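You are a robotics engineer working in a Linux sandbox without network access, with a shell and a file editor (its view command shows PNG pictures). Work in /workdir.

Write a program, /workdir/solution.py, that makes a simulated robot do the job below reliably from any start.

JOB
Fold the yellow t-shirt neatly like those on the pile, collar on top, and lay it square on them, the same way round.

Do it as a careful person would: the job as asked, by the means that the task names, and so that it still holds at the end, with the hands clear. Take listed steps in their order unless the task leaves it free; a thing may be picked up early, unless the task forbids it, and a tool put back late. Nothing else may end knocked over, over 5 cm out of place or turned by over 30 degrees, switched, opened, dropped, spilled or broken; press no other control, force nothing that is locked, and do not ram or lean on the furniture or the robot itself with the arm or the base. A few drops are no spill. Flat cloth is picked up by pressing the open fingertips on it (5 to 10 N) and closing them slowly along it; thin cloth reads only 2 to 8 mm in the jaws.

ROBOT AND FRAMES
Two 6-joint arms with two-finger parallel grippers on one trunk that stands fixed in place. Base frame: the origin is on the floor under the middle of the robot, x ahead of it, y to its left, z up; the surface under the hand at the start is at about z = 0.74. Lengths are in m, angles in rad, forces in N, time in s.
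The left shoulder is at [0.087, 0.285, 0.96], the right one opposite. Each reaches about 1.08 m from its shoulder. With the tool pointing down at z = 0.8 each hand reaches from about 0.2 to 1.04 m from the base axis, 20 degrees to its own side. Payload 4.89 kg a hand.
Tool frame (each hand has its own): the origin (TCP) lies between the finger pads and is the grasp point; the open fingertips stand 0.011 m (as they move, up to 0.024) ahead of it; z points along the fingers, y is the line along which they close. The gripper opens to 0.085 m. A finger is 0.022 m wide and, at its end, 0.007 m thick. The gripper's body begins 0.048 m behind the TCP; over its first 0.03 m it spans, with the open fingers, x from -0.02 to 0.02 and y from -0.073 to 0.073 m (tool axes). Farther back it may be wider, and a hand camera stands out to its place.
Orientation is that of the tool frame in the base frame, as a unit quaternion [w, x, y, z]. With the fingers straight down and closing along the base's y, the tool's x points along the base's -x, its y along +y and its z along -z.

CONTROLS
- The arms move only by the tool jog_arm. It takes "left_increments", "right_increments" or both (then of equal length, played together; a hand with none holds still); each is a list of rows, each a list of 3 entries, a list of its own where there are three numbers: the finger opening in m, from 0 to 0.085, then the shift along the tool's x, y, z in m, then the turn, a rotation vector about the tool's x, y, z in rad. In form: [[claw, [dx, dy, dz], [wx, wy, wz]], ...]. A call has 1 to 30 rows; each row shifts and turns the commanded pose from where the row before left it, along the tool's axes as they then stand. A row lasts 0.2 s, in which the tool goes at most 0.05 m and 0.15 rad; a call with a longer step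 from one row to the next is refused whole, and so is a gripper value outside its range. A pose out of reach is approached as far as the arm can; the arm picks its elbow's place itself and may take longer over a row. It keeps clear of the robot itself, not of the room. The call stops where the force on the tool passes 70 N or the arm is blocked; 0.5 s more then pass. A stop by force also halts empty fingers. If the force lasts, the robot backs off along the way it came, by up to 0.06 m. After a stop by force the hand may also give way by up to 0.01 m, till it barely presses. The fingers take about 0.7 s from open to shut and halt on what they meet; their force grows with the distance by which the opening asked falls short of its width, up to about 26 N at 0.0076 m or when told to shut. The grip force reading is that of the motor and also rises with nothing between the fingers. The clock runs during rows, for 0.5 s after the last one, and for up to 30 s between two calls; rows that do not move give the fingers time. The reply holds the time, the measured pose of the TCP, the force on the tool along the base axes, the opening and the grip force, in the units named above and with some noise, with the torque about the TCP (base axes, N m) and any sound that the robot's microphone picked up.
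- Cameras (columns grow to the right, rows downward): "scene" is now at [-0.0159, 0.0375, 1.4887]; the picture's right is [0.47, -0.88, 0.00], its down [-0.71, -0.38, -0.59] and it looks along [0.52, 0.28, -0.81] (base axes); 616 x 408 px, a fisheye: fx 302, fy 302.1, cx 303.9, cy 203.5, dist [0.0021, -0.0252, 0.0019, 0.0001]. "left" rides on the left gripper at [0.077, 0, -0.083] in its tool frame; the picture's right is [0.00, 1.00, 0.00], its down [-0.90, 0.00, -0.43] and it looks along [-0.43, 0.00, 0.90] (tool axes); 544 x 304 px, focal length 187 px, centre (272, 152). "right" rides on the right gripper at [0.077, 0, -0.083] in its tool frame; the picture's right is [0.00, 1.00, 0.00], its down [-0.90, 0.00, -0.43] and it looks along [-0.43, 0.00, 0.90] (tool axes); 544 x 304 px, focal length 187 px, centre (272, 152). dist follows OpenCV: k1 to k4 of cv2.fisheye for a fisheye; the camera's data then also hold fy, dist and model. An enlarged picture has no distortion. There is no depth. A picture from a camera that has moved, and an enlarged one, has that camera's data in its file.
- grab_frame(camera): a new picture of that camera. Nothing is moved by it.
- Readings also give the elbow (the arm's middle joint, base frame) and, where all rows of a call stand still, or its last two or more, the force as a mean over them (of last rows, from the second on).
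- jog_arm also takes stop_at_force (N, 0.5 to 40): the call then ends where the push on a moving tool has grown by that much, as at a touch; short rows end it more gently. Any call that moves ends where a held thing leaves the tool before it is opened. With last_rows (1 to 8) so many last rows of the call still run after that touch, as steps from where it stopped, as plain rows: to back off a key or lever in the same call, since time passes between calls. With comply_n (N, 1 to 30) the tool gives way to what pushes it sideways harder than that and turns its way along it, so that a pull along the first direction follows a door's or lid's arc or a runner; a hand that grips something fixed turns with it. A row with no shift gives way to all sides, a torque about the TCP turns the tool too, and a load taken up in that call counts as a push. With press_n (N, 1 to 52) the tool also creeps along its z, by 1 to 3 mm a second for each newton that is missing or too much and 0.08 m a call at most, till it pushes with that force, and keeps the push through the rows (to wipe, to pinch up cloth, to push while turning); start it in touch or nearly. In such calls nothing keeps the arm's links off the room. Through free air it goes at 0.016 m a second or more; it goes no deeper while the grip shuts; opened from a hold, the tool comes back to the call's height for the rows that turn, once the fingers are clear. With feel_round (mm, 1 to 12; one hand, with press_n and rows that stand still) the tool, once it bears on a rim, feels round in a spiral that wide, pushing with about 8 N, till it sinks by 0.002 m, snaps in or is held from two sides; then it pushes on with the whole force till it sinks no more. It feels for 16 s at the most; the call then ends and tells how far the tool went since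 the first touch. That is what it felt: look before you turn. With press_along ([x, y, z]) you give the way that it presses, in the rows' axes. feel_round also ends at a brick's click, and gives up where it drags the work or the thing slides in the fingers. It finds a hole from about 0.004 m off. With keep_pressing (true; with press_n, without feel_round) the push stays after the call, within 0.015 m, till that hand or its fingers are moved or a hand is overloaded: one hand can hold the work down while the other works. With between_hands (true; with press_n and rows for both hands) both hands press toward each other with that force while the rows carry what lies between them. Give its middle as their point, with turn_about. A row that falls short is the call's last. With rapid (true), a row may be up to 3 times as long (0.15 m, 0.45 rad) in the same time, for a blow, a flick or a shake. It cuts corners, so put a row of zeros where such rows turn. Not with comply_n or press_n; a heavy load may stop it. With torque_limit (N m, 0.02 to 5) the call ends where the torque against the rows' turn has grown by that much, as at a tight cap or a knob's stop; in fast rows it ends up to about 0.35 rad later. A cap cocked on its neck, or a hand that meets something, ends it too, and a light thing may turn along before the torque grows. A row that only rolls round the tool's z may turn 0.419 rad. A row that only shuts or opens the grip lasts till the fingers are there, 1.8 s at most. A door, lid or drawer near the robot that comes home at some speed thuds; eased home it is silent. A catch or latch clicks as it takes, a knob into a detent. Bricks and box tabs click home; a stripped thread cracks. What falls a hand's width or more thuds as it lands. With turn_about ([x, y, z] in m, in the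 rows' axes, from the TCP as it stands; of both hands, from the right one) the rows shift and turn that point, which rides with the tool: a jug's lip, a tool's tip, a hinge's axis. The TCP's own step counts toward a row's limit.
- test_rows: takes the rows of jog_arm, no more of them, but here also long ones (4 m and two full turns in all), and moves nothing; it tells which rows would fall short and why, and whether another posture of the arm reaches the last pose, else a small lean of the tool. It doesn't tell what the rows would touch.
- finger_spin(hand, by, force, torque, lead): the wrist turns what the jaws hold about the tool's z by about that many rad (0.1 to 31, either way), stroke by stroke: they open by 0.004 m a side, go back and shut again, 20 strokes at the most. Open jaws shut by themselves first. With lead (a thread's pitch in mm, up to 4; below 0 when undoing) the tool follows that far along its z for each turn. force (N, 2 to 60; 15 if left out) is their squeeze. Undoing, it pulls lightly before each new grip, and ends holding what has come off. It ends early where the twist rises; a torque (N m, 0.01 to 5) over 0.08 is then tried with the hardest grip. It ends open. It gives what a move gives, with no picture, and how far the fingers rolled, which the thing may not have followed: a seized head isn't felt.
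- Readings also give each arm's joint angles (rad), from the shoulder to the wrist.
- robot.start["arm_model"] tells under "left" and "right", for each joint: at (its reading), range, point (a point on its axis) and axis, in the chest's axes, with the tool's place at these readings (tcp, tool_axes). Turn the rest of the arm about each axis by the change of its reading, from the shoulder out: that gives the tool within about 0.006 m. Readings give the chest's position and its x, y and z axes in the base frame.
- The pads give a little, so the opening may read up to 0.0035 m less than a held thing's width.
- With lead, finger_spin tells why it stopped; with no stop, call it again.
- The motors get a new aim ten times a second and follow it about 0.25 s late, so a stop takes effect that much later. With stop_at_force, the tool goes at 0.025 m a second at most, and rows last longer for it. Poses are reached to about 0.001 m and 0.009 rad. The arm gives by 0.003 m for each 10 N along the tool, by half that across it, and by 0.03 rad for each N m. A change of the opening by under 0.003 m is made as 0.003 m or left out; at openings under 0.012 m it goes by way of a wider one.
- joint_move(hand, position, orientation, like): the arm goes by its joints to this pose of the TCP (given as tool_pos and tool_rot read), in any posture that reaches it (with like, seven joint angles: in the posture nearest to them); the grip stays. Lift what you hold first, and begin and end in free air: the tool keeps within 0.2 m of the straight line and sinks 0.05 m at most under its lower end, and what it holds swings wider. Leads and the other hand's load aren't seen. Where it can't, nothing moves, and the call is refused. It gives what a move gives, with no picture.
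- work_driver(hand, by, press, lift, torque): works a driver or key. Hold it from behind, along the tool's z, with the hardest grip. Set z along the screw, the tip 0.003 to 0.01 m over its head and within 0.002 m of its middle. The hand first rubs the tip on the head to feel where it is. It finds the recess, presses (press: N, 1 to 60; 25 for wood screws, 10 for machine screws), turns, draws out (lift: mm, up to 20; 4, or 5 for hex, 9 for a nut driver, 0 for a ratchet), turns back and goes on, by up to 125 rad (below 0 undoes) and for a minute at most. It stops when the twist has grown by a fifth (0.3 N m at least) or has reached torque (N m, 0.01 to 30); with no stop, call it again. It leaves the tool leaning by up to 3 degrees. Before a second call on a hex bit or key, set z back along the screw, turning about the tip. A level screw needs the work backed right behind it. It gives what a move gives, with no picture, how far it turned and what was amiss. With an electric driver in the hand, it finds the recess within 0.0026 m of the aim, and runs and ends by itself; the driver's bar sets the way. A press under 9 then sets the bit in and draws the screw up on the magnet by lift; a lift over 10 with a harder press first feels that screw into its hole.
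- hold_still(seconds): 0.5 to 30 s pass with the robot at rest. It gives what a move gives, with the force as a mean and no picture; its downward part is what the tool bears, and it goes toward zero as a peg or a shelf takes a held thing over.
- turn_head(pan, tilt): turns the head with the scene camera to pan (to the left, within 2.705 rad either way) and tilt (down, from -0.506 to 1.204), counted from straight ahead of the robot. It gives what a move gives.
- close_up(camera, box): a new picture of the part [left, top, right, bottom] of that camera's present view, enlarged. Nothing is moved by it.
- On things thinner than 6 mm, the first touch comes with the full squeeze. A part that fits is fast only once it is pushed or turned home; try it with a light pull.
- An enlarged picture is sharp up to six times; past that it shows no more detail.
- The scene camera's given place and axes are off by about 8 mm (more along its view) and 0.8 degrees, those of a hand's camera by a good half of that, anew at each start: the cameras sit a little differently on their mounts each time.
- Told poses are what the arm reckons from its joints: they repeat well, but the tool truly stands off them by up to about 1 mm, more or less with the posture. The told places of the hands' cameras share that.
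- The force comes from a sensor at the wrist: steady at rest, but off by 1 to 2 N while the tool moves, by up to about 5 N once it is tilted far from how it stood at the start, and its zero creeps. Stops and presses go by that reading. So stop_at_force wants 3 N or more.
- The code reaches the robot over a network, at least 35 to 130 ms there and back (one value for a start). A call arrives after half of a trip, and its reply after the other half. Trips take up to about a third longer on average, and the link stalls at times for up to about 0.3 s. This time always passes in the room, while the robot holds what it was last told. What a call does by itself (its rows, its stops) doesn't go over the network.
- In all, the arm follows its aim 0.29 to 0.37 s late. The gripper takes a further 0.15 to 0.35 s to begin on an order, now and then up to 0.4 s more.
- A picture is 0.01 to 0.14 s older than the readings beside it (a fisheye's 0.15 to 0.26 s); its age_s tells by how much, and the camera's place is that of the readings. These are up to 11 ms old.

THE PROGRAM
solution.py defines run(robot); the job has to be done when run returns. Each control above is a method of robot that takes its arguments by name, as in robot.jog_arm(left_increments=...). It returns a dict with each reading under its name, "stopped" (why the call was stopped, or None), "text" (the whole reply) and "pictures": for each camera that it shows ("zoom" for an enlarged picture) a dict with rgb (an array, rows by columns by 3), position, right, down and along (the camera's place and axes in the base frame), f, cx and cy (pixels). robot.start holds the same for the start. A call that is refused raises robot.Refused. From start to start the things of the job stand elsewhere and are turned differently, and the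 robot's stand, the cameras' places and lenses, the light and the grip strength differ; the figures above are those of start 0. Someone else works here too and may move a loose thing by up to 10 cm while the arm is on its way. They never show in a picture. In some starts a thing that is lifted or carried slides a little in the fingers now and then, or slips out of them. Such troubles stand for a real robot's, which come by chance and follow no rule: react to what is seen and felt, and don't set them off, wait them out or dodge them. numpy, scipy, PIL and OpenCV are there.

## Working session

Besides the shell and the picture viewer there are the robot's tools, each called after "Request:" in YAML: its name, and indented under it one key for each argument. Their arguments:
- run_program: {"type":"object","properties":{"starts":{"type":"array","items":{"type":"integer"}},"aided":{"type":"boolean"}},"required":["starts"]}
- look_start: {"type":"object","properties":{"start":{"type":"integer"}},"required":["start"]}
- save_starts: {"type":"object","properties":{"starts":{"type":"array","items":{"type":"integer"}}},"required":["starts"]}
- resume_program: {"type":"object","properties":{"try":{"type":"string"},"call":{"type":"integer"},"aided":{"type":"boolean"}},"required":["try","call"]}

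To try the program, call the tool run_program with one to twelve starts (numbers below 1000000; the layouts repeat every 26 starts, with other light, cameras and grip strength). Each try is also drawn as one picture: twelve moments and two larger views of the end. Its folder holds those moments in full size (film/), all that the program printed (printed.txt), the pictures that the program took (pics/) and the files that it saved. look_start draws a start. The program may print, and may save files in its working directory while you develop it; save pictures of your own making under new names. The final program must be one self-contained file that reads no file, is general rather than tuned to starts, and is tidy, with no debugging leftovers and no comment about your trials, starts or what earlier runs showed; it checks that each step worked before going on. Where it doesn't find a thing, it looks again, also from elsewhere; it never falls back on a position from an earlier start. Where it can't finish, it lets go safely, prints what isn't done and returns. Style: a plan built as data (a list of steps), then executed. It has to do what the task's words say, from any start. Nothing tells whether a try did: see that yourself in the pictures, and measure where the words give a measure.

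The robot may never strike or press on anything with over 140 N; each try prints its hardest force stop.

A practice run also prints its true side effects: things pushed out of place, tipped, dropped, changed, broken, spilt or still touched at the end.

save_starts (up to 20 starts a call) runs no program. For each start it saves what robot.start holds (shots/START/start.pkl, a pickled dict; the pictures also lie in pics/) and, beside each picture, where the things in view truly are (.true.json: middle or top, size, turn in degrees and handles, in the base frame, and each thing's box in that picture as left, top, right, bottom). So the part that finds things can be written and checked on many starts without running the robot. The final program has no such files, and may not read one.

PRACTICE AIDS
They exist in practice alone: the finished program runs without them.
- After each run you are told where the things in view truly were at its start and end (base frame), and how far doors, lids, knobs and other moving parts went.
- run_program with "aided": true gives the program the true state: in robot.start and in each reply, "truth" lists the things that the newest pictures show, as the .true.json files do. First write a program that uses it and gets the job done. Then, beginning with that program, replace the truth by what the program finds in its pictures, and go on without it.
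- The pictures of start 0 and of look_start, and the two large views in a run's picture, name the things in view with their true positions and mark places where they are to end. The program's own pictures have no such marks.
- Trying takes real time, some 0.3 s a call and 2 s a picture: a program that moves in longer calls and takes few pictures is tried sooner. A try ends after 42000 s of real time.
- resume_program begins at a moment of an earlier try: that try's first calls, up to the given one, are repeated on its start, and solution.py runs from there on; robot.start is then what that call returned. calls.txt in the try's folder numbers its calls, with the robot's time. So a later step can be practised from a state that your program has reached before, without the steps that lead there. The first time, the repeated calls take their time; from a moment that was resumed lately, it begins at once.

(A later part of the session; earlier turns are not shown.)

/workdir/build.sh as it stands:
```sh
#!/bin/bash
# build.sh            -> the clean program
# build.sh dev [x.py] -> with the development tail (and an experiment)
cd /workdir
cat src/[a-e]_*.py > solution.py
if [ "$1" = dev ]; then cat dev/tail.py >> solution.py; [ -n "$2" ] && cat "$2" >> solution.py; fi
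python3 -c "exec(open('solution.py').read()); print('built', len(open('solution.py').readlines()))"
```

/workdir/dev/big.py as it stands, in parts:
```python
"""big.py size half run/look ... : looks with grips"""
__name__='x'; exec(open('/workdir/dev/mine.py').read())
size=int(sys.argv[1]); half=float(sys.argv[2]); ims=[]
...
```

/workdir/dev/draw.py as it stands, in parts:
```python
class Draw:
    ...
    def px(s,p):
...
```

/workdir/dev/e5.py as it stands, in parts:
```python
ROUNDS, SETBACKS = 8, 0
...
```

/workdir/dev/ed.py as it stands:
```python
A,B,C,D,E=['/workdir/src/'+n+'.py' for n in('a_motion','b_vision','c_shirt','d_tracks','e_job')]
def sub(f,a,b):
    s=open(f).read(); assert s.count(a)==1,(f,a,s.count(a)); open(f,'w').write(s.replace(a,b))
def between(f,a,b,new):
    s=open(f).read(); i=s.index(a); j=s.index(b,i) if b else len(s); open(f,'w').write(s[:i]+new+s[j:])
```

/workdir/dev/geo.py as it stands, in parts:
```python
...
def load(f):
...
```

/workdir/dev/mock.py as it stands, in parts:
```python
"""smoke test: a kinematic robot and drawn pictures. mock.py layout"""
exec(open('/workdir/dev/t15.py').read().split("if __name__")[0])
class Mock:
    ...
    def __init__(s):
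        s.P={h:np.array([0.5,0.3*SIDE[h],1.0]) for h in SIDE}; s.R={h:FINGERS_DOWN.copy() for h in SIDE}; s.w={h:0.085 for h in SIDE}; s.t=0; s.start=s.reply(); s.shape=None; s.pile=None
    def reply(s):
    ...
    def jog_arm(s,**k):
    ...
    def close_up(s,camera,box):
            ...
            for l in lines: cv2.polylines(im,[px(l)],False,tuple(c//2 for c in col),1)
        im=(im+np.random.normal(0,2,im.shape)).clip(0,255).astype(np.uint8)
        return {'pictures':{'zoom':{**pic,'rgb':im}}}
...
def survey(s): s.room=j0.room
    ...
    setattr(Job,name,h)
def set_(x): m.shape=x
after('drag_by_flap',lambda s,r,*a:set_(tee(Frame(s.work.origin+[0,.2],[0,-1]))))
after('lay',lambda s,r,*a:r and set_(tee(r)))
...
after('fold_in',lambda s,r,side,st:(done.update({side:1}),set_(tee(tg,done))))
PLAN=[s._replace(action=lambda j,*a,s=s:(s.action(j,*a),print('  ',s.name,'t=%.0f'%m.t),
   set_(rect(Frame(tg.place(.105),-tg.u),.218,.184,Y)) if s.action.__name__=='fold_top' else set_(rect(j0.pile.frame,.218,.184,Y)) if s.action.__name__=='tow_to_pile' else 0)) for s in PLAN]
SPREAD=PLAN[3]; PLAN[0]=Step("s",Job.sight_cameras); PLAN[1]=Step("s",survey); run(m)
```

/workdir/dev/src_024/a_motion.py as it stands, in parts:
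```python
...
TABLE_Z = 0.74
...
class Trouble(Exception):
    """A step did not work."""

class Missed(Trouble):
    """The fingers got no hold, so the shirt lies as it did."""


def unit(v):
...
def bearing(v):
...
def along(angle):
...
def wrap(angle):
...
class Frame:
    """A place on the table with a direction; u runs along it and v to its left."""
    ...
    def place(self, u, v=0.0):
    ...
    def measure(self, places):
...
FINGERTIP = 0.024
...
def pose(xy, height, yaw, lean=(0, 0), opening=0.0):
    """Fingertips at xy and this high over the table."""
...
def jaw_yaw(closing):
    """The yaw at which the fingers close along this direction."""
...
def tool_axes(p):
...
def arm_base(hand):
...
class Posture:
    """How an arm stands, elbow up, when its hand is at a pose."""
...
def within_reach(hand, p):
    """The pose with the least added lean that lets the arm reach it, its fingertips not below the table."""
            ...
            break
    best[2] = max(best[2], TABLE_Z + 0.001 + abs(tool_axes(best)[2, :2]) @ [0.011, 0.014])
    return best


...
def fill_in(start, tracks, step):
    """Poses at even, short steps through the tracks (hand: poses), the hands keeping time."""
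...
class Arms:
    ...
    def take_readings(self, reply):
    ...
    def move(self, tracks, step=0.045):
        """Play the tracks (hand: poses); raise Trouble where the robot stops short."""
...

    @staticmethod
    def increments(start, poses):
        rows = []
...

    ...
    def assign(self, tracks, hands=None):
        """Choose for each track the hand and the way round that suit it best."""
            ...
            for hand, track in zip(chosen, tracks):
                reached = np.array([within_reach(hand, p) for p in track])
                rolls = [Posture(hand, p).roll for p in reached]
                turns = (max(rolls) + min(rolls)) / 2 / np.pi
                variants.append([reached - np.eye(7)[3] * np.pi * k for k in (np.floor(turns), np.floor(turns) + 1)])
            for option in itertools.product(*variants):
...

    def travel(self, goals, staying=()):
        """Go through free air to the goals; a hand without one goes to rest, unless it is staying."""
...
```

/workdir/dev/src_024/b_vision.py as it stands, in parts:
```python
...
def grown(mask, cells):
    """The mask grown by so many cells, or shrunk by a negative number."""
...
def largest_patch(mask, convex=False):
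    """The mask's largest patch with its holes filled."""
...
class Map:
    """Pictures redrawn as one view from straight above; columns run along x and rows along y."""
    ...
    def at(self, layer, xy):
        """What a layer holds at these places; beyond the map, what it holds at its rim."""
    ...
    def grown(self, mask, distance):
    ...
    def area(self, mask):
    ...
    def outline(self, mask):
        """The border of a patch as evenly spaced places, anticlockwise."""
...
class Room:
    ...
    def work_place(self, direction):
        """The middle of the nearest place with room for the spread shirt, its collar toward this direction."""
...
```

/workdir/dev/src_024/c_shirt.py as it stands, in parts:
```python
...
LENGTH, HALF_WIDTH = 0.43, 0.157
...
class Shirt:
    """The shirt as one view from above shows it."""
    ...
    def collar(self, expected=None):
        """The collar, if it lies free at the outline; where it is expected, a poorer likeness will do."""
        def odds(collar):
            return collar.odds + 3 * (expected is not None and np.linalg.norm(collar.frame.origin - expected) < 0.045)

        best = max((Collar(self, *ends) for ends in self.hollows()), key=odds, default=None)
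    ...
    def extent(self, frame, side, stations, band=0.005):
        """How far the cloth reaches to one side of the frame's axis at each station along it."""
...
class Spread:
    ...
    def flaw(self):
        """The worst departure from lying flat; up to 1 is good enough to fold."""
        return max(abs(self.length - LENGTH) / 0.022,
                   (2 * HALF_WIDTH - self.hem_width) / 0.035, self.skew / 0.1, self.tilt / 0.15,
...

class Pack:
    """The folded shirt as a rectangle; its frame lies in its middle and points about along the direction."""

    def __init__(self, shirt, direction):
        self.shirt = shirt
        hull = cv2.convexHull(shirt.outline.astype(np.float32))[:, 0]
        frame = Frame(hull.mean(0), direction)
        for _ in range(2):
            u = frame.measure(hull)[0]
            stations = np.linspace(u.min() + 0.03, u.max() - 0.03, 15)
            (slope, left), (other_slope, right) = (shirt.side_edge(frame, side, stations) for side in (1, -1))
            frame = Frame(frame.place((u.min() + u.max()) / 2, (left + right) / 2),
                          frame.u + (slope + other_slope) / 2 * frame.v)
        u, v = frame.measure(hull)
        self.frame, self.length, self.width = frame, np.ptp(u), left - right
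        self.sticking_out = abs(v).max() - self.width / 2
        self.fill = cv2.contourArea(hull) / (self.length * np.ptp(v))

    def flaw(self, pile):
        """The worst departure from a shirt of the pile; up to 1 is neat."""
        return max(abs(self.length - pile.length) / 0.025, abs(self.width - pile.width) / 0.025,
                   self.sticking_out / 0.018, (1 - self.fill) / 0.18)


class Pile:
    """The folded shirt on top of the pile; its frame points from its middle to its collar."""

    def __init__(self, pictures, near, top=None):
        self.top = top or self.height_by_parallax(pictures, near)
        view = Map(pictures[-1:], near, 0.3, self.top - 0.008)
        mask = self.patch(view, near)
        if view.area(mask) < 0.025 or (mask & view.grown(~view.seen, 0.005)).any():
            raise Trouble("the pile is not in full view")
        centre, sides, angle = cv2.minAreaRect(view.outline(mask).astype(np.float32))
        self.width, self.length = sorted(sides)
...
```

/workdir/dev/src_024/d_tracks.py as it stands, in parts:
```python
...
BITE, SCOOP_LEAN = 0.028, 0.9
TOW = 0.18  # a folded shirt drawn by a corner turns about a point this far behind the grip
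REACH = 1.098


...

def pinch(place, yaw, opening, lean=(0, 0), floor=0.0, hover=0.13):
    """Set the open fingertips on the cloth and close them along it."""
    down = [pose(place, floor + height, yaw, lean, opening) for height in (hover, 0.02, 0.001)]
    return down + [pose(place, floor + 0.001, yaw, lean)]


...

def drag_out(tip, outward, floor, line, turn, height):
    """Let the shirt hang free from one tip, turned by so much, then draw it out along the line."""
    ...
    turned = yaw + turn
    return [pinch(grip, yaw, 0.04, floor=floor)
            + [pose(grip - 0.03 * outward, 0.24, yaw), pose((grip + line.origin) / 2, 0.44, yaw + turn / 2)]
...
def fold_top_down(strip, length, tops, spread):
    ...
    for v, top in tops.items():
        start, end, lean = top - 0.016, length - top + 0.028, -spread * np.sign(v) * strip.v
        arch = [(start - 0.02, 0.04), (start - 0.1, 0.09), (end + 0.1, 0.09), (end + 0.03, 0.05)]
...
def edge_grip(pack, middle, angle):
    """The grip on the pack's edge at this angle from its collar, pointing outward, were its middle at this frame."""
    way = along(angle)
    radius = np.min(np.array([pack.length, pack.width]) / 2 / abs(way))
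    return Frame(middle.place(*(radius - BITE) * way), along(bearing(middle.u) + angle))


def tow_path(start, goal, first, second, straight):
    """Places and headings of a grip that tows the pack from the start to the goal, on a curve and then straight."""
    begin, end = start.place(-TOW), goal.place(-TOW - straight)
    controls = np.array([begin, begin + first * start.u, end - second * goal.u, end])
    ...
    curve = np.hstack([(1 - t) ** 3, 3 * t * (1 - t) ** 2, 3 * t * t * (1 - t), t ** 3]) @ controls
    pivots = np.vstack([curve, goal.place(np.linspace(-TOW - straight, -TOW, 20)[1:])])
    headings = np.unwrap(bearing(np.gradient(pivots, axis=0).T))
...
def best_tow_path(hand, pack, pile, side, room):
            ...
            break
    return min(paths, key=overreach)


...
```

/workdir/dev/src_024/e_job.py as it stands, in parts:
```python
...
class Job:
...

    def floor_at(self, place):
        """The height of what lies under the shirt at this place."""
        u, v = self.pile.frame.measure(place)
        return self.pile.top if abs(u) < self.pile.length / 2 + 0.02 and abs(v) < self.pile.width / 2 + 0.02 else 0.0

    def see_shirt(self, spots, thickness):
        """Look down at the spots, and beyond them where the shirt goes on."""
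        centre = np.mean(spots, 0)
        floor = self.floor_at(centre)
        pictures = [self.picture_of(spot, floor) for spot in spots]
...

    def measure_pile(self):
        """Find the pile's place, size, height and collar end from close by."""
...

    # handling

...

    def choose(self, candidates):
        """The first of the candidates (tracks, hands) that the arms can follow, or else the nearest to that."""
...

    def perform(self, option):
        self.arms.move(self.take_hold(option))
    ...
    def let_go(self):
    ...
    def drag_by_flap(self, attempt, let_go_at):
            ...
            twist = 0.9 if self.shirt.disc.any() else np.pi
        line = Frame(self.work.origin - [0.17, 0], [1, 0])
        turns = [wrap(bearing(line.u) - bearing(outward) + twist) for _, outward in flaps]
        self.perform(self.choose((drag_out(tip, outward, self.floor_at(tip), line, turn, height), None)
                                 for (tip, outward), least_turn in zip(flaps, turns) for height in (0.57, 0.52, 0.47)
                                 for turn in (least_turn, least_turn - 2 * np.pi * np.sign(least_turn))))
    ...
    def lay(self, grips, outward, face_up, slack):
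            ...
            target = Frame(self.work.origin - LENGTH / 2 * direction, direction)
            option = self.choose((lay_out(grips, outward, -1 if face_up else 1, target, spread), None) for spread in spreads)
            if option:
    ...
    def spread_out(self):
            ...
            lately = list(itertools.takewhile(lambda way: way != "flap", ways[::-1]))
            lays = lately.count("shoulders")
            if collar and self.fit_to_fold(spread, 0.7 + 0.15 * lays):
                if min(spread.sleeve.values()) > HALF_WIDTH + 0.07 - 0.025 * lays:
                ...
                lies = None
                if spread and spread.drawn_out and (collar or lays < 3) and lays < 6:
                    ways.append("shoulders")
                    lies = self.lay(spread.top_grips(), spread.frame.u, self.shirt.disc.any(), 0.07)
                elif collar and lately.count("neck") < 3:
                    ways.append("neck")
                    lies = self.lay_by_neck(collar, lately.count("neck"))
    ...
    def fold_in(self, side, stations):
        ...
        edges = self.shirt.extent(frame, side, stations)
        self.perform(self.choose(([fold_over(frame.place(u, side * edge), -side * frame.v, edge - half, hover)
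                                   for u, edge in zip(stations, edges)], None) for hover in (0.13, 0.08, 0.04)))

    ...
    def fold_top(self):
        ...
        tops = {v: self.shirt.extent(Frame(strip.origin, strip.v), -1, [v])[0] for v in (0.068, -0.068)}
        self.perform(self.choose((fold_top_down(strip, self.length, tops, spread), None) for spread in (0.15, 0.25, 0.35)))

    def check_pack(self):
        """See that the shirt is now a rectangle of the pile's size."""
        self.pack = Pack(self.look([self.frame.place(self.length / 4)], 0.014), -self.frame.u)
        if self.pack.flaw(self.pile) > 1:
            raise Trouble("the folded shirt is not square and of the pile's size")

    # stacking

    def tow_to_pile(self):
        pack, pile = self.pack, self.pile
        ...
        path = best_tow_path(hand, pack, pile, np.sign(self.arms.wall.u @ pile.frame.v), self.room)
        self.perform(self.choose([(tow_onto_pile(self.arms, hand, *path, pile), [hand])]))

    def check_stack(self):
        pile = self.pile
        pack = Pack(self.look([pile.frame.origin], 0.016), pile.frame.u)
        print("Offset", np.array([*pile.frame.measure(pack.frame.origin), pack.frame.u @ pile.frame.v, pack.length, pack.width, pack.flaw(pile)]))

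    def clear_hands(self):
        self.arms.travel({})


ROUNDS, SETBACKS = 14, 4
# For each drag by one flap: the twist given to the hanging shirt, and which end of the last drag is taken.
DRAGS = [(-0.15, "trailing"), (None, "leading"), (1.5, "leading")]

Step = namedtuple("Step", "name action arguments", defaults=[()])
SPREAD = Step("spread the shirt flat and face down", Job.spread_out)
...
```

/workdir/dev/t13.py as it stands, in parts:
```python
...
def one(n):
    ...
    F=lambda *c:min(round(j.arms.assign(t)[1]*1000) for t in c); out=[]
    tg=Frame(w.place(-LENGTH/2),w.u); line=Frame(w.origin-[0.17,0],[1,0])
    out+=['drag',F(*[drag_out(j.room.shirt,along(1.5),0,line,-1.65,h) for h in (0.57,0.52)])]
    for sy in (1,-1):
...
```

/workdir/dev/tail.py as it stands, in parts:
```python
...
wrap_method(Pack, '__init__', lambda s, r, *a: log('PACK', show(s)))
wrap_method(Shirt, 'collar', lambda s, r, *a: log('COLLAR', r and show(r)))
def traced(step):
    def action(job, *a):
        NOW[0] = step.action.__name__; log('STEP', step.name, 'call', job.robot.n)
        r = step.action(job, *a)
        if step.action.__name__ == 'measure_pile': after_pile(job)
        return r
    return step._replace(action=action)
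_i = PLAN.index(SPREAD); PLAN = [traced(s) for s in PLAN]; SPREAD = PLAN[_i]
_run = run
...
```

View /workdir/dev/v.png

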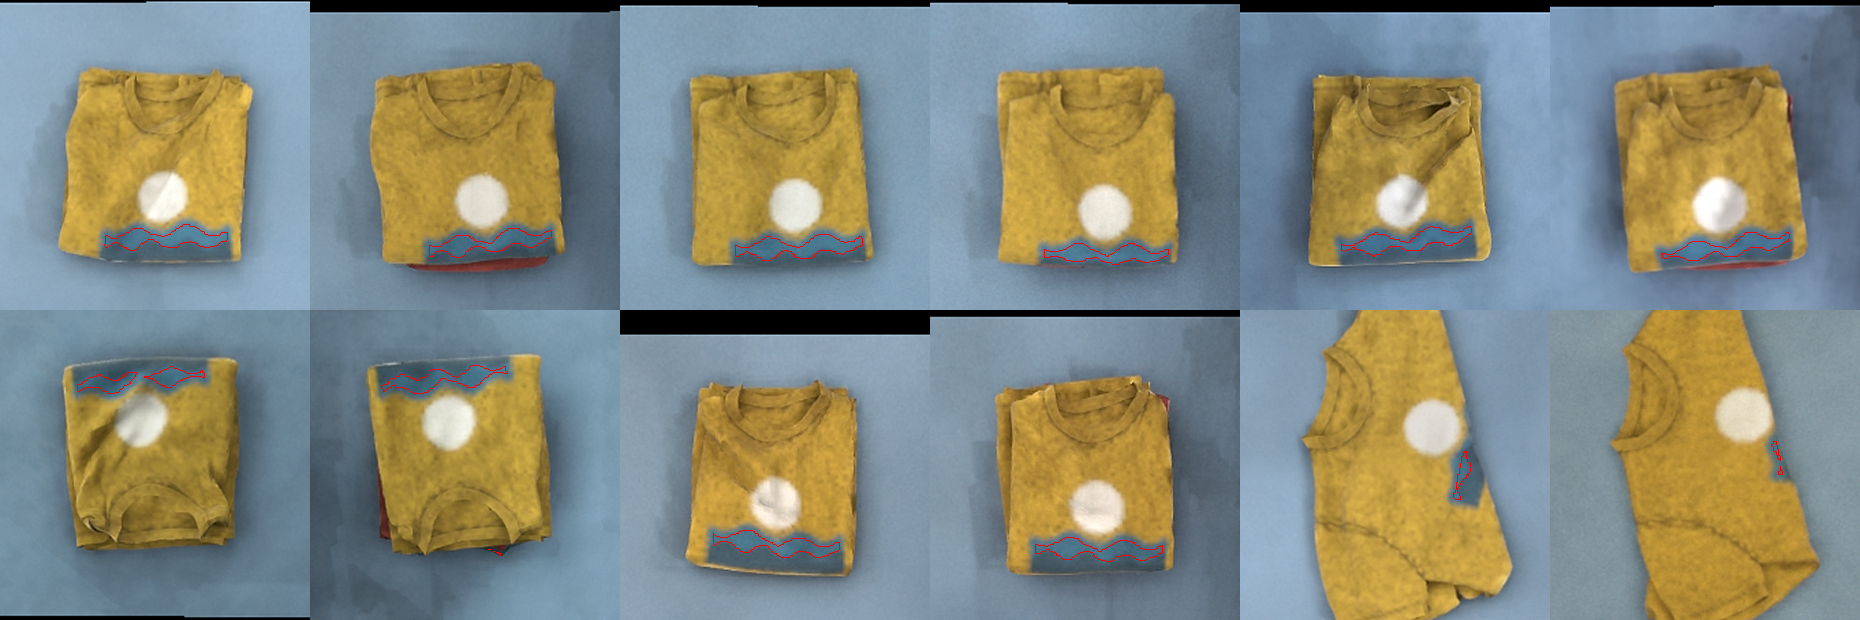

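```bash
cd /workdir; python3 - <<'EOF'
exec(open('/workdir/dev/ed.py').read())
# --- motion
sub(A,'''class Missed(Trouble):
    """The fingers got no hold, so the shirt lies as it did."""
''','''class Missed(Trouble):
    """The fingers got no hold, so the shirt has not been moved by them."""
''')
sub(A,"TABLE_Z + 0.001 + abs(tool_axes(best)[2, :2]) @ [0.011, 0.014])\n    return best\n",'''TABLE_Z + abs(tool_axes(best)[2, :2]) @ [0.008, 0.014])
    return best


def first_shut(track):
    return next(index for index, p in enumerate(track) if p[6] == 0)


def reached(hand, track):
    """The track brought within reach, and turned so that both fingertips touch alike where the hand must lean to pinch."""
    grip, turn = track[first_shut(track)], 0.0
    lean = within_reach(hand, grip)[4:6]
    if np.linalg.norm(lean - grip[4:6]) > 0.05 and np.linalg.norm(grip[4:6]) < 0.5:
        askew, allowed = wrap(2 * (bearing(lean) - grip[3])) / 2, np.arcsin(min(0.1 / np.linalg.norm(lean), 1))
        turn = askew - np.clip(askew, -allowed, allowed)
    return np.array([within_reach(hand, p) for p in track]) + np.eye(7)[3] * turn
''')
sub(A,'''                reached = np.array([within_reach(hand, p) for p in track])
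                rolls = [Posture(hand, p).roll for p in reached]
''','''                poses = reached(hand, track)
                rolls = [Posture(hand, p).roll for p in poses]
''')
sub(A,"variants.append([reached - np.eye(7)","variants.append([poses - np.eye(7)")
sub(A,'''    @staticmethod
    def increments''','''    def feel_down(self, hand, p):
        """Lower a hand toward a pose till it touches something; tell where it then stands."""
        start = self.at[hand]
        rows = self.increments(start, fill_in(self.at, {hand: [p]}, 0.02)[hand])
        self.take_readings(self.robot.jog_arm(**{hand + "_increments": rows}, stop_at_force=5))
        return self.at[hand]

    @staticmethod
    def increments''')
# --- shirt
sub(C,'''        """The collar, if it lies free at the outline; where it is expected, a poorer likeness will do."""
        def odds(collar):
            return collar.odds + 3 * (expected is not None and np.linalg.norm(collar.frame.origin - expected) < 0.045)
''','''        """The collar, if it lies free at the outline; the nearer to where it is expected, the poorer a likeness will do."""
        def odds(collar):
            if expected is None:
                return collar.odds
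            return collar.odds + np.interp(np.linalg.norm(collar.frame.origin - expected), [0.04, 0.06, 0.15], [3, 0, -3])
''')
sub(C,"abs(self.length - LENGTH) / 0.022","abs(self.length - LENGTH) / 0.027")
between(C,'class Pack:','class Pile:','''class Pack:
    """The folded shirt as a rectangle; its frame lies in its middle and points to the end that its print is farther from."""

    def __init__(self, shirt):
        hull = cv2.convexHull(shirt.outline.astype(np.float32))[:, 0]
        if not shirt.disc.any():
            raise Trouble("the front of the shirt is not on top")
        centre, _, angle = cv2.minAreaRect(hull)
        disc = shirt.view.xy[shirt.disc].mean(0)
        frame = Frame(centre, max(along(np.radians(angle + np.arange(0, 360, 90))).T, key=lambda way: way @ (centre - disc)))
        for _ in range(2):
            fold = frame.measure(hull)[0].min()
            hem = np.median(shirt.extent(Frame(frame.origin, frame.v), -1, np.linspace(-0.07, 0.07, 15)))
            stations = np.linspace(fold + 0.03, hem - 0.02, 15)
            (slope, left), (other_slope, right) = (shirt.side_edge(frame, side, stations) for side in (1, -1))
            frame = Frame(frame.place((fold + hem) / 2, (left + right) / 2), frame.u + (slope + other_slope) / 2 * frame.v)
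        self.frame, self.length, self.width = frame, hem - fold, left - right
        u, v = frame.measure(hull)
        self.sticking_out = max(abs(v).max() - self.width / 2, u.max() - self.length / 2)
        self.fill = cv2.contourArea(hull) / (np.ptp(u) * np.ptp(v))

    def flaw(self, pile):
        """The worst departure from a shirt of the pile, which looks a little smaller for its round edges; up to 1 is neat."""
        return max(abs(self.length - pile.length - 0.006) / 0.02, abs(self.width - pile.width - 0.006) / 0.02,
                   self.sticking_out / 0.015, (1 - self.fill) / 0.18)

    def misfit(self, pile):
        """How far its edges are, at the worst, from those of the pile."""
        signs = np.array([[1, 1, -1, -1], [1, -1, -1, 1]])
        corners = self.frame.place(*signs * [[self.length / 2], [self.width / 2]])
        return abs(pile.frame.measure(corners) - signs * [[pile.length / 2 + 0.003], [pile.width / 2 + 0.003]]).max()


''')
# --- tracks
sub(D,'''def pinch(place, yaw, opening, lean=(0, 0), floor=0.0, hover=0.13):
    """Set the open fingertips on the cloth and close them along it."""
    down = [pose(place, floor + height, yaw, lean, opening) for height in (hover, 0.02, 0.001)]
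    return down + [pose(place, floor + 0.001, yaw, lean)]
''','''def pinch(place, yaw, opening, lean=(0, 0), hover=0.13):
    """Press the open fingertips on the cloth and close them along it."""
    return [pose(place, height, yaw, lean, opening) for height in (hover, 0.02, 0)] + [pose(place, 0, yaw, lean)]
''')
sub(D,"def drag_out(tip, outward, floor, line, turn, height):","def drag_out(tip, outward, line, turn, height):")
sub(D,"pinch(grip, yaw, 0.04, floor=floor)","pinch(grip, yaw, 0.04, hover=0.15)")
sub(D,"length - top + 0.028","length - top + 0.034")
sub(D,"TOW = 0.18  # a folded shirt drawn by a corner turns about a point this far behind the grip\n","TOW = 0.18  # a folded shirt drawn by a corner turns about a point this far behind the grip\nSLEW, LAG = 0.085, 0.007  # it trails this much nearer to lengthwise than its diagonal, and this much farther behind\n")
sub(D,'''    """The grip on the pack's edge at this angle from its collar, pointing outward, were its middle at this frame."""
    way = along(angle)
    radius = np.min(np.array([pack.length, pack.width]) / 2 / abs(way))
    return Frame(middle.place(*(radius - BITE) * way), along(bearing(middle.u) + angle))
''','''    """The grip on the pack's edge at this angle from its collar, and the way to draw it, were its middle at this frame."""
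    way = along(angle)
    radius = np.min(np.array([pack.length, pack.width]) / 2 / abs(way))
    return Frame(middle.place(*(radius - BITE) * way), along(bearing(middle.u) + angle + np.sign(angle) * SLEW))
''')
sub(D,"begin, end = start.place(-TOW), goal.place(-TOW - straight)","begin, end = start.place(-TOW), goal.place(LAG - TOW - straight)")
sub(D,"goal.place(np.linspace(-TOW - straight, -TOW, 20)[1:])","goal.place(LAG - TOW - np.linspace(straight, 0, 20)[1:])")
# --- job
between(E,'    def floor_at','    def see_shirt','''    def floor_at(self, place):
        """The height of what lies under the shirt at this place."""
        u, v = self.pile.frame.measure(place)
        return self.pile.top if abs(u) < self.pile.length / 2 + 0.02 and abs(v) < self.pile.width / 2 + 0.02 else 0.0

    def near_pile(self, place):
        return np.linalg.norm(place - self.pile.frame.origin) < 0.27

''')
between(E,'    def measure_pile','    # handling','''    def take_pile(self, pile):
        """Go by this measure of the pile from now on, and keep the arms out of what may stand behind it."""
        self.pile, frame = pile, pile.frame
        away = frame.v * np.sign(frame.v @ (frame.origin - self.work.origin))
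        self.arms.wall = Frame(frame.origin + (pile.width / 2 + 0.17) * away, away)

    def measure_pile(self):
        """Find the pile's place, size, height and collar end from close by, and choose a place to work."""
        near = self.room.pile
        aside = near + 0.16 * unit([0, -near[1]])
        pile = Pile([self.picture_of(spot, 0.04) for spot in (aside, near)], near)
        direction = [-1 if pile.frame.u[0] > 0 else 1, 0]  # the last fold turns the collar about
        self.work = Frame(self.room.work_place(direction), direction)
        self.take_pile(pile)

    def check_pile(self):
        """See where the pile is now, since it may have been moved."""
        near = self.pile.frame.origin
        for searched in (False, True):
            try:
                pile = Pile([self.picture_of(near, self.pile.top)], near, self.pile.top)
                if max(abs(pile.length - self.pile.length), abs(pile.width - self.pile.width)) < 0.015:
                    return self.take_pile(pile)
            except Trouble as trouble:
                print(f"While looking at the pile: {trouble}.")
            if not searched:
                self.survey()
                near = self.room.pile
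        raise Trouble("the pile is partly hidden")

''')
between(E,'    def choose','    def perform','''    def choose(self, candidates, hands=None):
        """The first of the candidates (lists of tracks) that the arms can follow, or else the nearest to that."""
        best, least = None, 0.015
        for tracks in candidates:
            option, fault = self.arms.assign(tracks, hands)
            if fault < least:
                best, least = option, fault
            if fault < 0.002:
                break
        return best

    def take_hold(self, option):
        """Follow the tracks (hand: poses) till the fingers are shut on cloth; tell what remains of them."""
        if option is None:
            raise Trouble("the arms cannot do that there")
        arms = self.arms
        hand, poses = next(iter(option.items()))
        shut = first_shut(poses)
        arms.travel({hand: poses[0] for hand, poses in option.items()})
        self.check_unmoved(hand, poses[shut][:2])
        if len(option) == 1 and self.near_pile(poses[shut][:2]):
            arms.move({hand: [np.r_[arms.feel_down(hand, poses[shut - 1])[:6], 0]]})
        else:
            arms.move({hand: poses[1:shut + 1] for hand, poses in option.items()})
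            for hand, poses in option.items():
                p = poses[shut]
                if arms.width[hand] < 0.001 and p[2] < TABLE_Z + 0.01:
                    arms.move({hand: pinch(p[:2], p[3], 0.045, p[4:6], hover=0.02)})
        if min(arms.width[hand] for hand in option) < 0.001:
            raise Missed("the fingers closed on nothing")
        return {hand: poses[shut + 1:] for hand, poses in option.items()}

''')
sub(E,"        line = Frame(self.work.origin - [0.17, 0], [1, 0])\n","        line = Frame(self.work.origin - [np.clip(self.work.origin[0] - 0.48, 0.17, 0.22), 0.03], [1, 0])\n")
sub(E,"self.choose((drag_out(tip, outward, self.floor_at(tip), line, turn, height), None)\n","self.choose(drag_out(tip, outward, line, turn, height)\n")
sub(E,"self.choose((lay_out(grips, outward, -1 if face_up else 1, target, spread), None) for spread in spreads)","self.choose(lay_out(grips, outward, -1 if face_up else 1, target, spread) for spread in spreads)")
sub(E,'''            lays = lately.count("shoulders")
''','''            lays = len(list(itertools.takewhile(lambda way: way == "shoulders", lately)))
''')
sub(E,'''                if spread and spread.drawn_out and (collar or lays < 3) and lays < 6:
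                    ways.append("shoulders")
                    lies = self.lay(spread.top_grips(), spread.frame.u, self.shirt.disc.any(), 0.07)
                elif collar and lately.count("neck") < 3:
''','''                clear = top and not self.near_pile(top.origin) and len(lately) < 7
                if clear and spread.drawn_out and lays < (4 if collar else 2):
                    ways.append("shoulders")
                    lies = self.lay(spread.top_grips(), spread.frame.u, self.shirt.disc.any(), 0.07)
                elif clear and collar and not spread.drawn_out and lately.count("neck") < 3:
''')
sub(E,'''self.choose(([fold_over(frame.place(u, side * edge), -side * frame.v, edge - half, hover)
                                   for u, edge in zip(stations, edges)], None) for hover''','''self.choose([fold_over(frame.place(u, side * edge), -side * frame.v, edge - half, hover)
                                  for u, edge in zip(stations, edges)] for hover''')
sub(E,"self.choose((fold_top_down(strip, self.length, tops, spread), None) for spread","self.choose(fold_top_down(strip, self.length, tops, spread) for spread")
between(E,'    def check_pack','    # stacking','''    def check_pack(self):
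        """See that the shirt is now a rectangle of the pile's size."""
        self.pack = Pack(self.look([self.frame.place(self.length / 4)], 0.016))
        if self.pack.flaw(self.pile) > 1.25:  # drawing it along smooths it a little
            raise Trouble("the folded shirt is not square and of the pile's size")
        if self.near_pile(self.pack.frame.origin):
            raise Trouble("the folded shirt lies too near the pile to be drawn onto it")

''')
sub(E,"self.choose([(tow_onto_pile(self.arms, hand, *path, pile), [hand])])","self.choose([tow_onto_pile(self.arms, hand, *path, pile)], [hand])")
between(E,'    def check_stack','    def clear_hands','''    def check_stack(self):
        """See that the shirt is still neat, and that no edge of the pile is far from its own."""
        pile = self.pile
        shirt = self.look([pile.frame.origin], 0.018)
        pack, view = Pack(shirt), shirt.view
        if pack.flaw(pile) > 1:
            raise Trouble("the shirt is no longer neat")
        bare = Pile.patch(view, pile.frame.origin) & ~view.grown(largest_patch(shirt.mask, convex=True), 0.025)
        if pack.misfit(pile) > 0.028 or view.area(bare) > 0.0005:
            raise Trouble("the shirt is off the pile's edges")

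''')
between(E,'Step = namedtuple',None,'''# After a trouble in a step, the plan goes on at the step that it names.
Step = namedtuple("Step", "label purpose action arguments after_trouble")
PLAN = [
    Step("cameras", "sight the hands' cameras", Job.sight_cameras, (), "cameras"),
    Step("room", "find the table, the shirt and the pile", Job.survey, (), "room"),
    Step("pile", "measure the pile", Job.measure_pile, (), "room"),
    Step("spread", "spread the shirt flat and face down", Job.spread_out, (), "spread"),
    Step("left", "fold the left side in", Job.fold_side, (1,), "spread"),
    Step("left?", "find the left fold straight", Job.check_side, (1,), "spread"),
    Step("right", "fold the right side in", Job.fold_side, (-1,), "left?"),
    Step("right?", "find the right fold straight", Job.check_side, (-1,), "spread"),
    Step("strip?", "find the strip even", Job.check_strip, (), "spread"),
    Step("top", "fold the collar down to the hem", Job.fold_top, (), "right?"),
    Step("pile?", "find the pile again", Job.check_pile, (), "spread"),
    Step("pack?", "find the shirt neatly folded", Job.check_pack, (), "spread"),
    Step("stack", "draw it onto the pile", Job.tow_to_pile, (), "pile?"),
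    Step("stack?", "find it square on the pile", Job.check_stack, (), "spread"),
    Step("clear", "take the hands clear", Job.clear_hands, (), "clear"),
]


def run(robot):
    job, index, setbacks = Job(robot), 0, 0
    while index < len(PLAN):
        step = PLAN[index]
        try:
            step.action(job, *step.arguments)
            index += 1
        except (Trouble, robot.Refused) as trouble:
            print(f"Could not {step.purpose}: {trouble}.")
            job.let_go()
            setbacks += 1
            if setbacks > SETBACKS:
                print("Not done: " + "; ".join(step.purpose for step in PLAN[index:]) + ".")
                return
            index = [step.label for step in PLAN].index(step.after_trouble)
    print("Done: the folded shirt lies on the pile.")
''')
T='/workdir/dev/tail.py'
sub(T,"log('STEP', step.name,","log('STEP', step.purpose,")
sub(T,"_i = PLAN.index(SPREAD); PLAN = [traced(s) for s in PLAN]; SPREAD = PLAN[_i]","PLAN = [traced(s) for s in PLAN]")
sub(T,"if step.action.__name__ == 'measure_pile'","if step.action.__name__ in ('measure_pile', 'check_pile')")
sub(T,"wrap_method(Shirt, 'collar'","wrap_method(Pack, 'misfit', lambda s, r, p: print('Offset', np.array([*p.frame.measure(s.frame.origin), s.frame.u @ p.frame.v, s.length, s.width, s.flaw(p), r])))\nwrap_method(Shirt, 'collar'")
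T='/workdir/dev/t13.py'
sub(T,"drag_out(j.room.shirt,along(1.5),0,line","drag_out(j.room.shirt,along(1.5),line")
sub(T,"line=Frame(w.origin-[0.17,0],[1,0])","line=Frame(w.origin-[np.clip(w.origin[0]-0.48,0.17,0.22),0.03],[1,0])")
T='/workdir/dev/mock.py'
sub(T,"print('  ',s.name,","print('  ',s.label,")
sub(T,'SPREAD=PLAN[3]; PLAN[0]=Step("s",Job.sight_cameras); PLAN[1]=Step("s",survey); run(m)','PLAN[0]=PLAN[0]._replace(action=Job.sight_cameras); PLAN[1]=PLAN[1]._replace(action=survey); run(m)')
sub(T,"        im=(im+np","        if s.disc is not None: cv2.circle(im,tuple(map(int,px(s.disc[None])[0])),16,(225,222,215),-1)\n        im=(im+np")
sub(T,"s.shape=None;","s.shape=None; s.disc=None;")
sub(T,"def set_(x): m.shape=x","def set_(x):\n    m.shape=x; p=x[0]; m.disc=0.3*p[:2].mean(0)+0.7*p[2:].mean(0) if len(p)==4 else None")
EOF
for n in 3 14 2; do python3 dev/mock.py $n 2>&1 | tail -8; done; python3 dev/t13.py 0 2 7 8 10 12 14 19 21 25
cat > dev/p4.py <<'EOF'
__name__='x'; exec(open('/workdir/dev/mine.py').read())
import types
for f in sorted(glob.glob(f'runs/{sys.argv[1]}*/look*check_pack*')+glob.glob(f'runs/{sys.argv[1]}*/look*check_stack*')):
    D=pickle.load(open(f,'rb')); o,u,L,W,top=D['pile']; pile=types.SimpleNamespace(frame=Frame(o,u),length=L,width=W,top=top)
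    v=Map(D['pictures'],D['middle'],0.3,top+0.018 if 'stack' in f else 0.016); s=Shirt(v,largest_patch(v.yellow)); p=Pack(s)
    print(f[5:35],np.array([p.length,p.width,p.sticking_out,p.fill,p.flaw(pile)]),p.frame.u,*(['misfit',round(p.misfit(pile),3),'bare',v.area(Pile.patch(v,o)&~v.grown(largest_patch(s.mask,convex=True),0.025))] if 'stack' in f else []))
EOF
python3 dev/p4.py 024
```

```text
   strip? t=79
   top t=88
   pile? t=92
   pack? t=95
   stack t=110
   stack? t=113
   clear t=116
Done: the folded shirt lies on the pile.
   strip? t=85
   top t=93
   pile? t=97
   pack? t=101
   stack t=115
   stack? t=117
   clear t=121
Done: the folded shirt lies on the pile.
Could not draw it onto the pile: the arms cannot do that there.
   pile? t=114
   pack? t=117
Could not draw it onto the pile: the arms cannot do that there.
   pile? t=120
   pack? t=124
Could not draw it onto the pile: the arms cannot do that there.
Not done: draw it onto the pile; find it square on the pile; take the hands clear.
0 [0.75 0.  ] drag 0 neck [0, 0] neck [0, 0] top 0 side [0, 0] over 0 tow 5 short 12 angle -2.53 tilt 0.8 swerve 0.0 0.3
2 [ 0.66 -0.07] drag 0 neck [0, 2] neck [0, 0] top 0 side [0, 0] over 0 tow 18 short 15 angle -2.46 tilt 1.08 swerve -1.7 5.3
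7 [0.75 0.13] drag 0 neck [0, 0] neck [0, 0] top 0 side [0, 6] over 0 tow 0 short 12 angle -2.53 tilt 0.9 swerve -0.6 0.6
8 [0.67 0.06] drag 0 neck [0, 0] neck [0, 0] top 0 side [0, 0] over 0 tow 10 short 6 angle -2.32 tilt 1.08 swerve -1.7 3.6
10 [0.67 0.01] drag 0 neck [0, 0] neck [0, 0] top 0 side [0, 0] over 0 tow 12 short 9 angle -2.39 tilt 1.08 swerve -1.7 4.4
12 [ 0.76 -0.13] drag 0 neck [0, 0] neck [0, 0] top 0 side [13, 0] over 0 tow 5 short 12 angle -2.53 tilt 0.8 swerve 0.0 0.6
14 [0.58 0.  ] drag 0 neck [0, 0] neck [0, 0] top 0 side [0, 0] over 0 tow 0 short 12 angle -2.53 tilt 0.05 swerve 0.0 0.2
19 [0.66 0.15] drag 0 neck [0, 0] neck [0, 0] top 0 side [0, 0] over 0 tow 10 short 6 angle -2.32 tilt 1.07 swerve -1.6 3.6
21 [0.58 0.  ] drag 0 neck [0, 0] neck [0, 0] top 0 side [0, 0] over 0 tow 0 short 12 angle -2.53 tilt 0.26 swerve 0.0 0.2
25 [0.58 0.  ] drag 0 neck [0, 0] neck [0, 0] top 0 side [0, 0] over 0 tow 0 short 12 angle -2.53 tilt 0.2 swerve 0.0 0.2
024_start27/look11_check_pack. [0.204 0.193 0.008 0.937 0.935] [ 0.997 -0.083]
024_start27/look12_check_stack [0.21  0.199 0.005 0.954 0.659] [0.997 0.082] misfit 0.023 bare 0.0
024_start31/look11_check_pack. [0.205 0.187 0.005 0.959 0.872] [0.999 0.046]
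024_start31/look12_check_stack [0.211 0.19  0.005 0.97  0.59 ] [0.999 0.032] misfit 0.012 bare 0.0
024_start41/look10_check_pack. [0.202 0.186 0.006 0.932 0.95 ] [1.   0.02]
024_start41/look11_check_stack [0.211 0.188 0.003 0.956 0.528] [0.994 0.106] misfit 0.018 bare 0.0
024_start47/look10_check_pack. [0.203 0.183 0.004 0.937 1.018] [-1.    -0.012]
024_start47/look11_check_stack [0.206 0.184 0.004 0.951 0.862] [-0.994 -0.112] misfit 0.017 bare 0.0
024_start50/look10_check_pack. [0.201 0.178 0.007 0.939 1.077] [ 1.   -0.03]
024_start50/look11_check_stack [0.209 0.184 0.002 0.945 0.694] [0.997 0.075] misfit 0.015 bare 0.0
```

```bash
cd /workdir; python3 - <<'EOF'
exec(open('/workdir/dev/ed.py').read())
sub(D,"    return min(paths, key=overreach)\n",'''    places, headings = min(paths, key=overreach)
    radii = np.linalg.norm(places - base, axis=1, keepdims=True)
    return base + (places - base) * np.minimum(REACH / radii, 1), headings
''')
EOF
cat > dev/e6.py <<'EOF'
ROUNDS, SETBACKS = 8, 0
def pat(job):
    r, f = job.robot, job.pile.frame; hand = 'left' if f.origin[1] > 0 else 'right'
    job.arms.travel({}); r.turn_head(pan=float(bearing(f.origin)), tilt=0.75); r.hold_still(seconds=0.5); shot(r, 'side', np.r_[f.origin, 0.79], 0.17)
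    if np.linalg.norm(f.origin - arm_base(hand)[:2]) > 0.88: return
    for u, v in ((-0.088, 0.03), (-0.088, -0.03)):
        o = job.choose([[pinch(f.place(u, v), jaw_yaw(f.v), 0.06, hover=0.13)]], [hand])[hand]
        job.arms.travel({hand: o[0]}); p = o[0].copy(); p[2] = TABLE_Z + job.pile.top + 0.045; job.arms.move({hand: [p]})
        p[2] = TABLE_Z + job.pile.top; log('PAT', job.arms.feel_down(hand, p), job.arms.reply['stopped']); job.arms.move({hand: [o[0]]})
    NOW[0] = 'check_stack2'; job.check_stack(); job.arms.travel({}); shot(r, 'side', np.r_[f.origin, 0.79], 0.17)
PLAN.append(Step('pat', 'pat', pat, (), 'pat'))
_tow = tow_onto_pile
def tow_onto_pile(*a):
    t = _tow(*a); log('TOWEND', t[0][-4], 'tcp', t[0][-4][:3] - FINGERTIP * tool_axes(t[0][-4])[:, 2]); return t
_perform = Job.perform
def perform(job, option):
    rest = job.take_hold(option)
    if NOW[0] == 'tow_to_pile':
        job.arms.move({h: p[:-3] for h, p in rest.items()}); rest = {h: p[-3:] for h, p in rest.items()}
    job.arms.move(rest)
Job.perform = perform
EOF
python3 dev/mock.py 2 | tail -4; python3 dev/t13.py 2 10; ./build.sh dev dev/e6.py
```

```text
   stack t=119
   stack? t=123
   clear t=127
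Done: the folded shirt lies on the pile.
2 [ 0.66 -0.07] drag 0 neck [0, 2] neck [0, 0] top 0 side [0, 0] over 0 tow 10 short 23 angle -2.46 tilt 1.08 swerve -1.7 5.1
10 [0.67 0.01] drag 0 neck [0, 0] neck [0, 0] top 0 side [0, 0] over 0 tow 10 short 10 angle -2.39 tilt 1.08 swerve -1.7 4.1
built 1365
```

```bash
cd /workdir; ls; wc -l src/*.py solution.py; cat build.sh; cat dev/e6.py
```

```text
build.sh
dev
log.txt
pics
runs
shots
solution.py
src
start0
   312 src/a_motion.py
   154 src/b_vision.py
   224 src/c_shirt.py
   161 src/d_tracks.py
   409 src/e_job.py
  1365 solution.py
  2625 total
#!/bin/bash
# build.sh            -> the clean program
# build.sh dev [x.py] -> with the development tail (and an experiment)
cd /workdir
cat src/[a-e]_*.py > solution.py
if [ "$1" = dev ]; then cat dev/tail.py >> solution.py; [ -n "$2" ] && cat "$2" >> solution.py; fi
python3 -c "exec(open('solution.py').read()); print('built', len(open('solution.py').readlines()))"
ROUNDS, SETBACKS = 8, 0
def pat(job):
    r, f = job.robot, job.pile.frame; hand = 'left' if f.origin[1] > 0 else 'right'
    job.arms.travel({}); r.turn_head(pan=float(bearing(f.origin)), tilt=0.75); r.hold_still(seconds=0.5); shot(r, 'side', np.r_[f.origin, 0.79], 0.17)
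    if np.linalg.norm(f.origin - arm_base(hand)[:2]) > 0.88: return
    for u, v in ((-0.088, 0.03), (-0.088, -0.03)):
        o = job.choose([[pinch(f.place(u, v), jaw_yaw(f.v), 0.06, hover=0.13)]], [hand])[hand]
        job.arms.travel({hand: o[0]}); p = o[0].copy(); p[2] = TABLE_Z + job.pile.top + 0.045; job.arms.move({hand: [p]})
        p[2] = TABLE_Z + job.pile.top; log('PAT', job.arms.feel_down(hand, p), job.arms.reply['stopped']); job.arms.move({hand: [o[0]]})
    NOW[0] = 'check_stack2'; job.check_stack(); job.arms.travel({}); shot(r, 'side', np.r_[f.origin, 0.79], 0.17)
PLAN.append(Step('pat', 'pat', pat, (), 'pat'))
_tow = tow_onto_pile
def tow_onto_pile(*a):
    t = _tow(*a); log('TOWEND', t[0][-4], 'tcp', t[0][-4][:3] - FINGERTIP * tool_axes(t[0][-4])[:, 2]); return t
_perform = Job.perform
def perform(job, option):
    rest = job.take_hold(option)
    if NOW[0] == 'tow_to_pile':
        job.arms.move({h: p[:-3] for h, p in rest.items()}); rest = {h: p[-3:] for h, p in rest.items()}
    job.arms.move(rest)
Job.perform = perform
```

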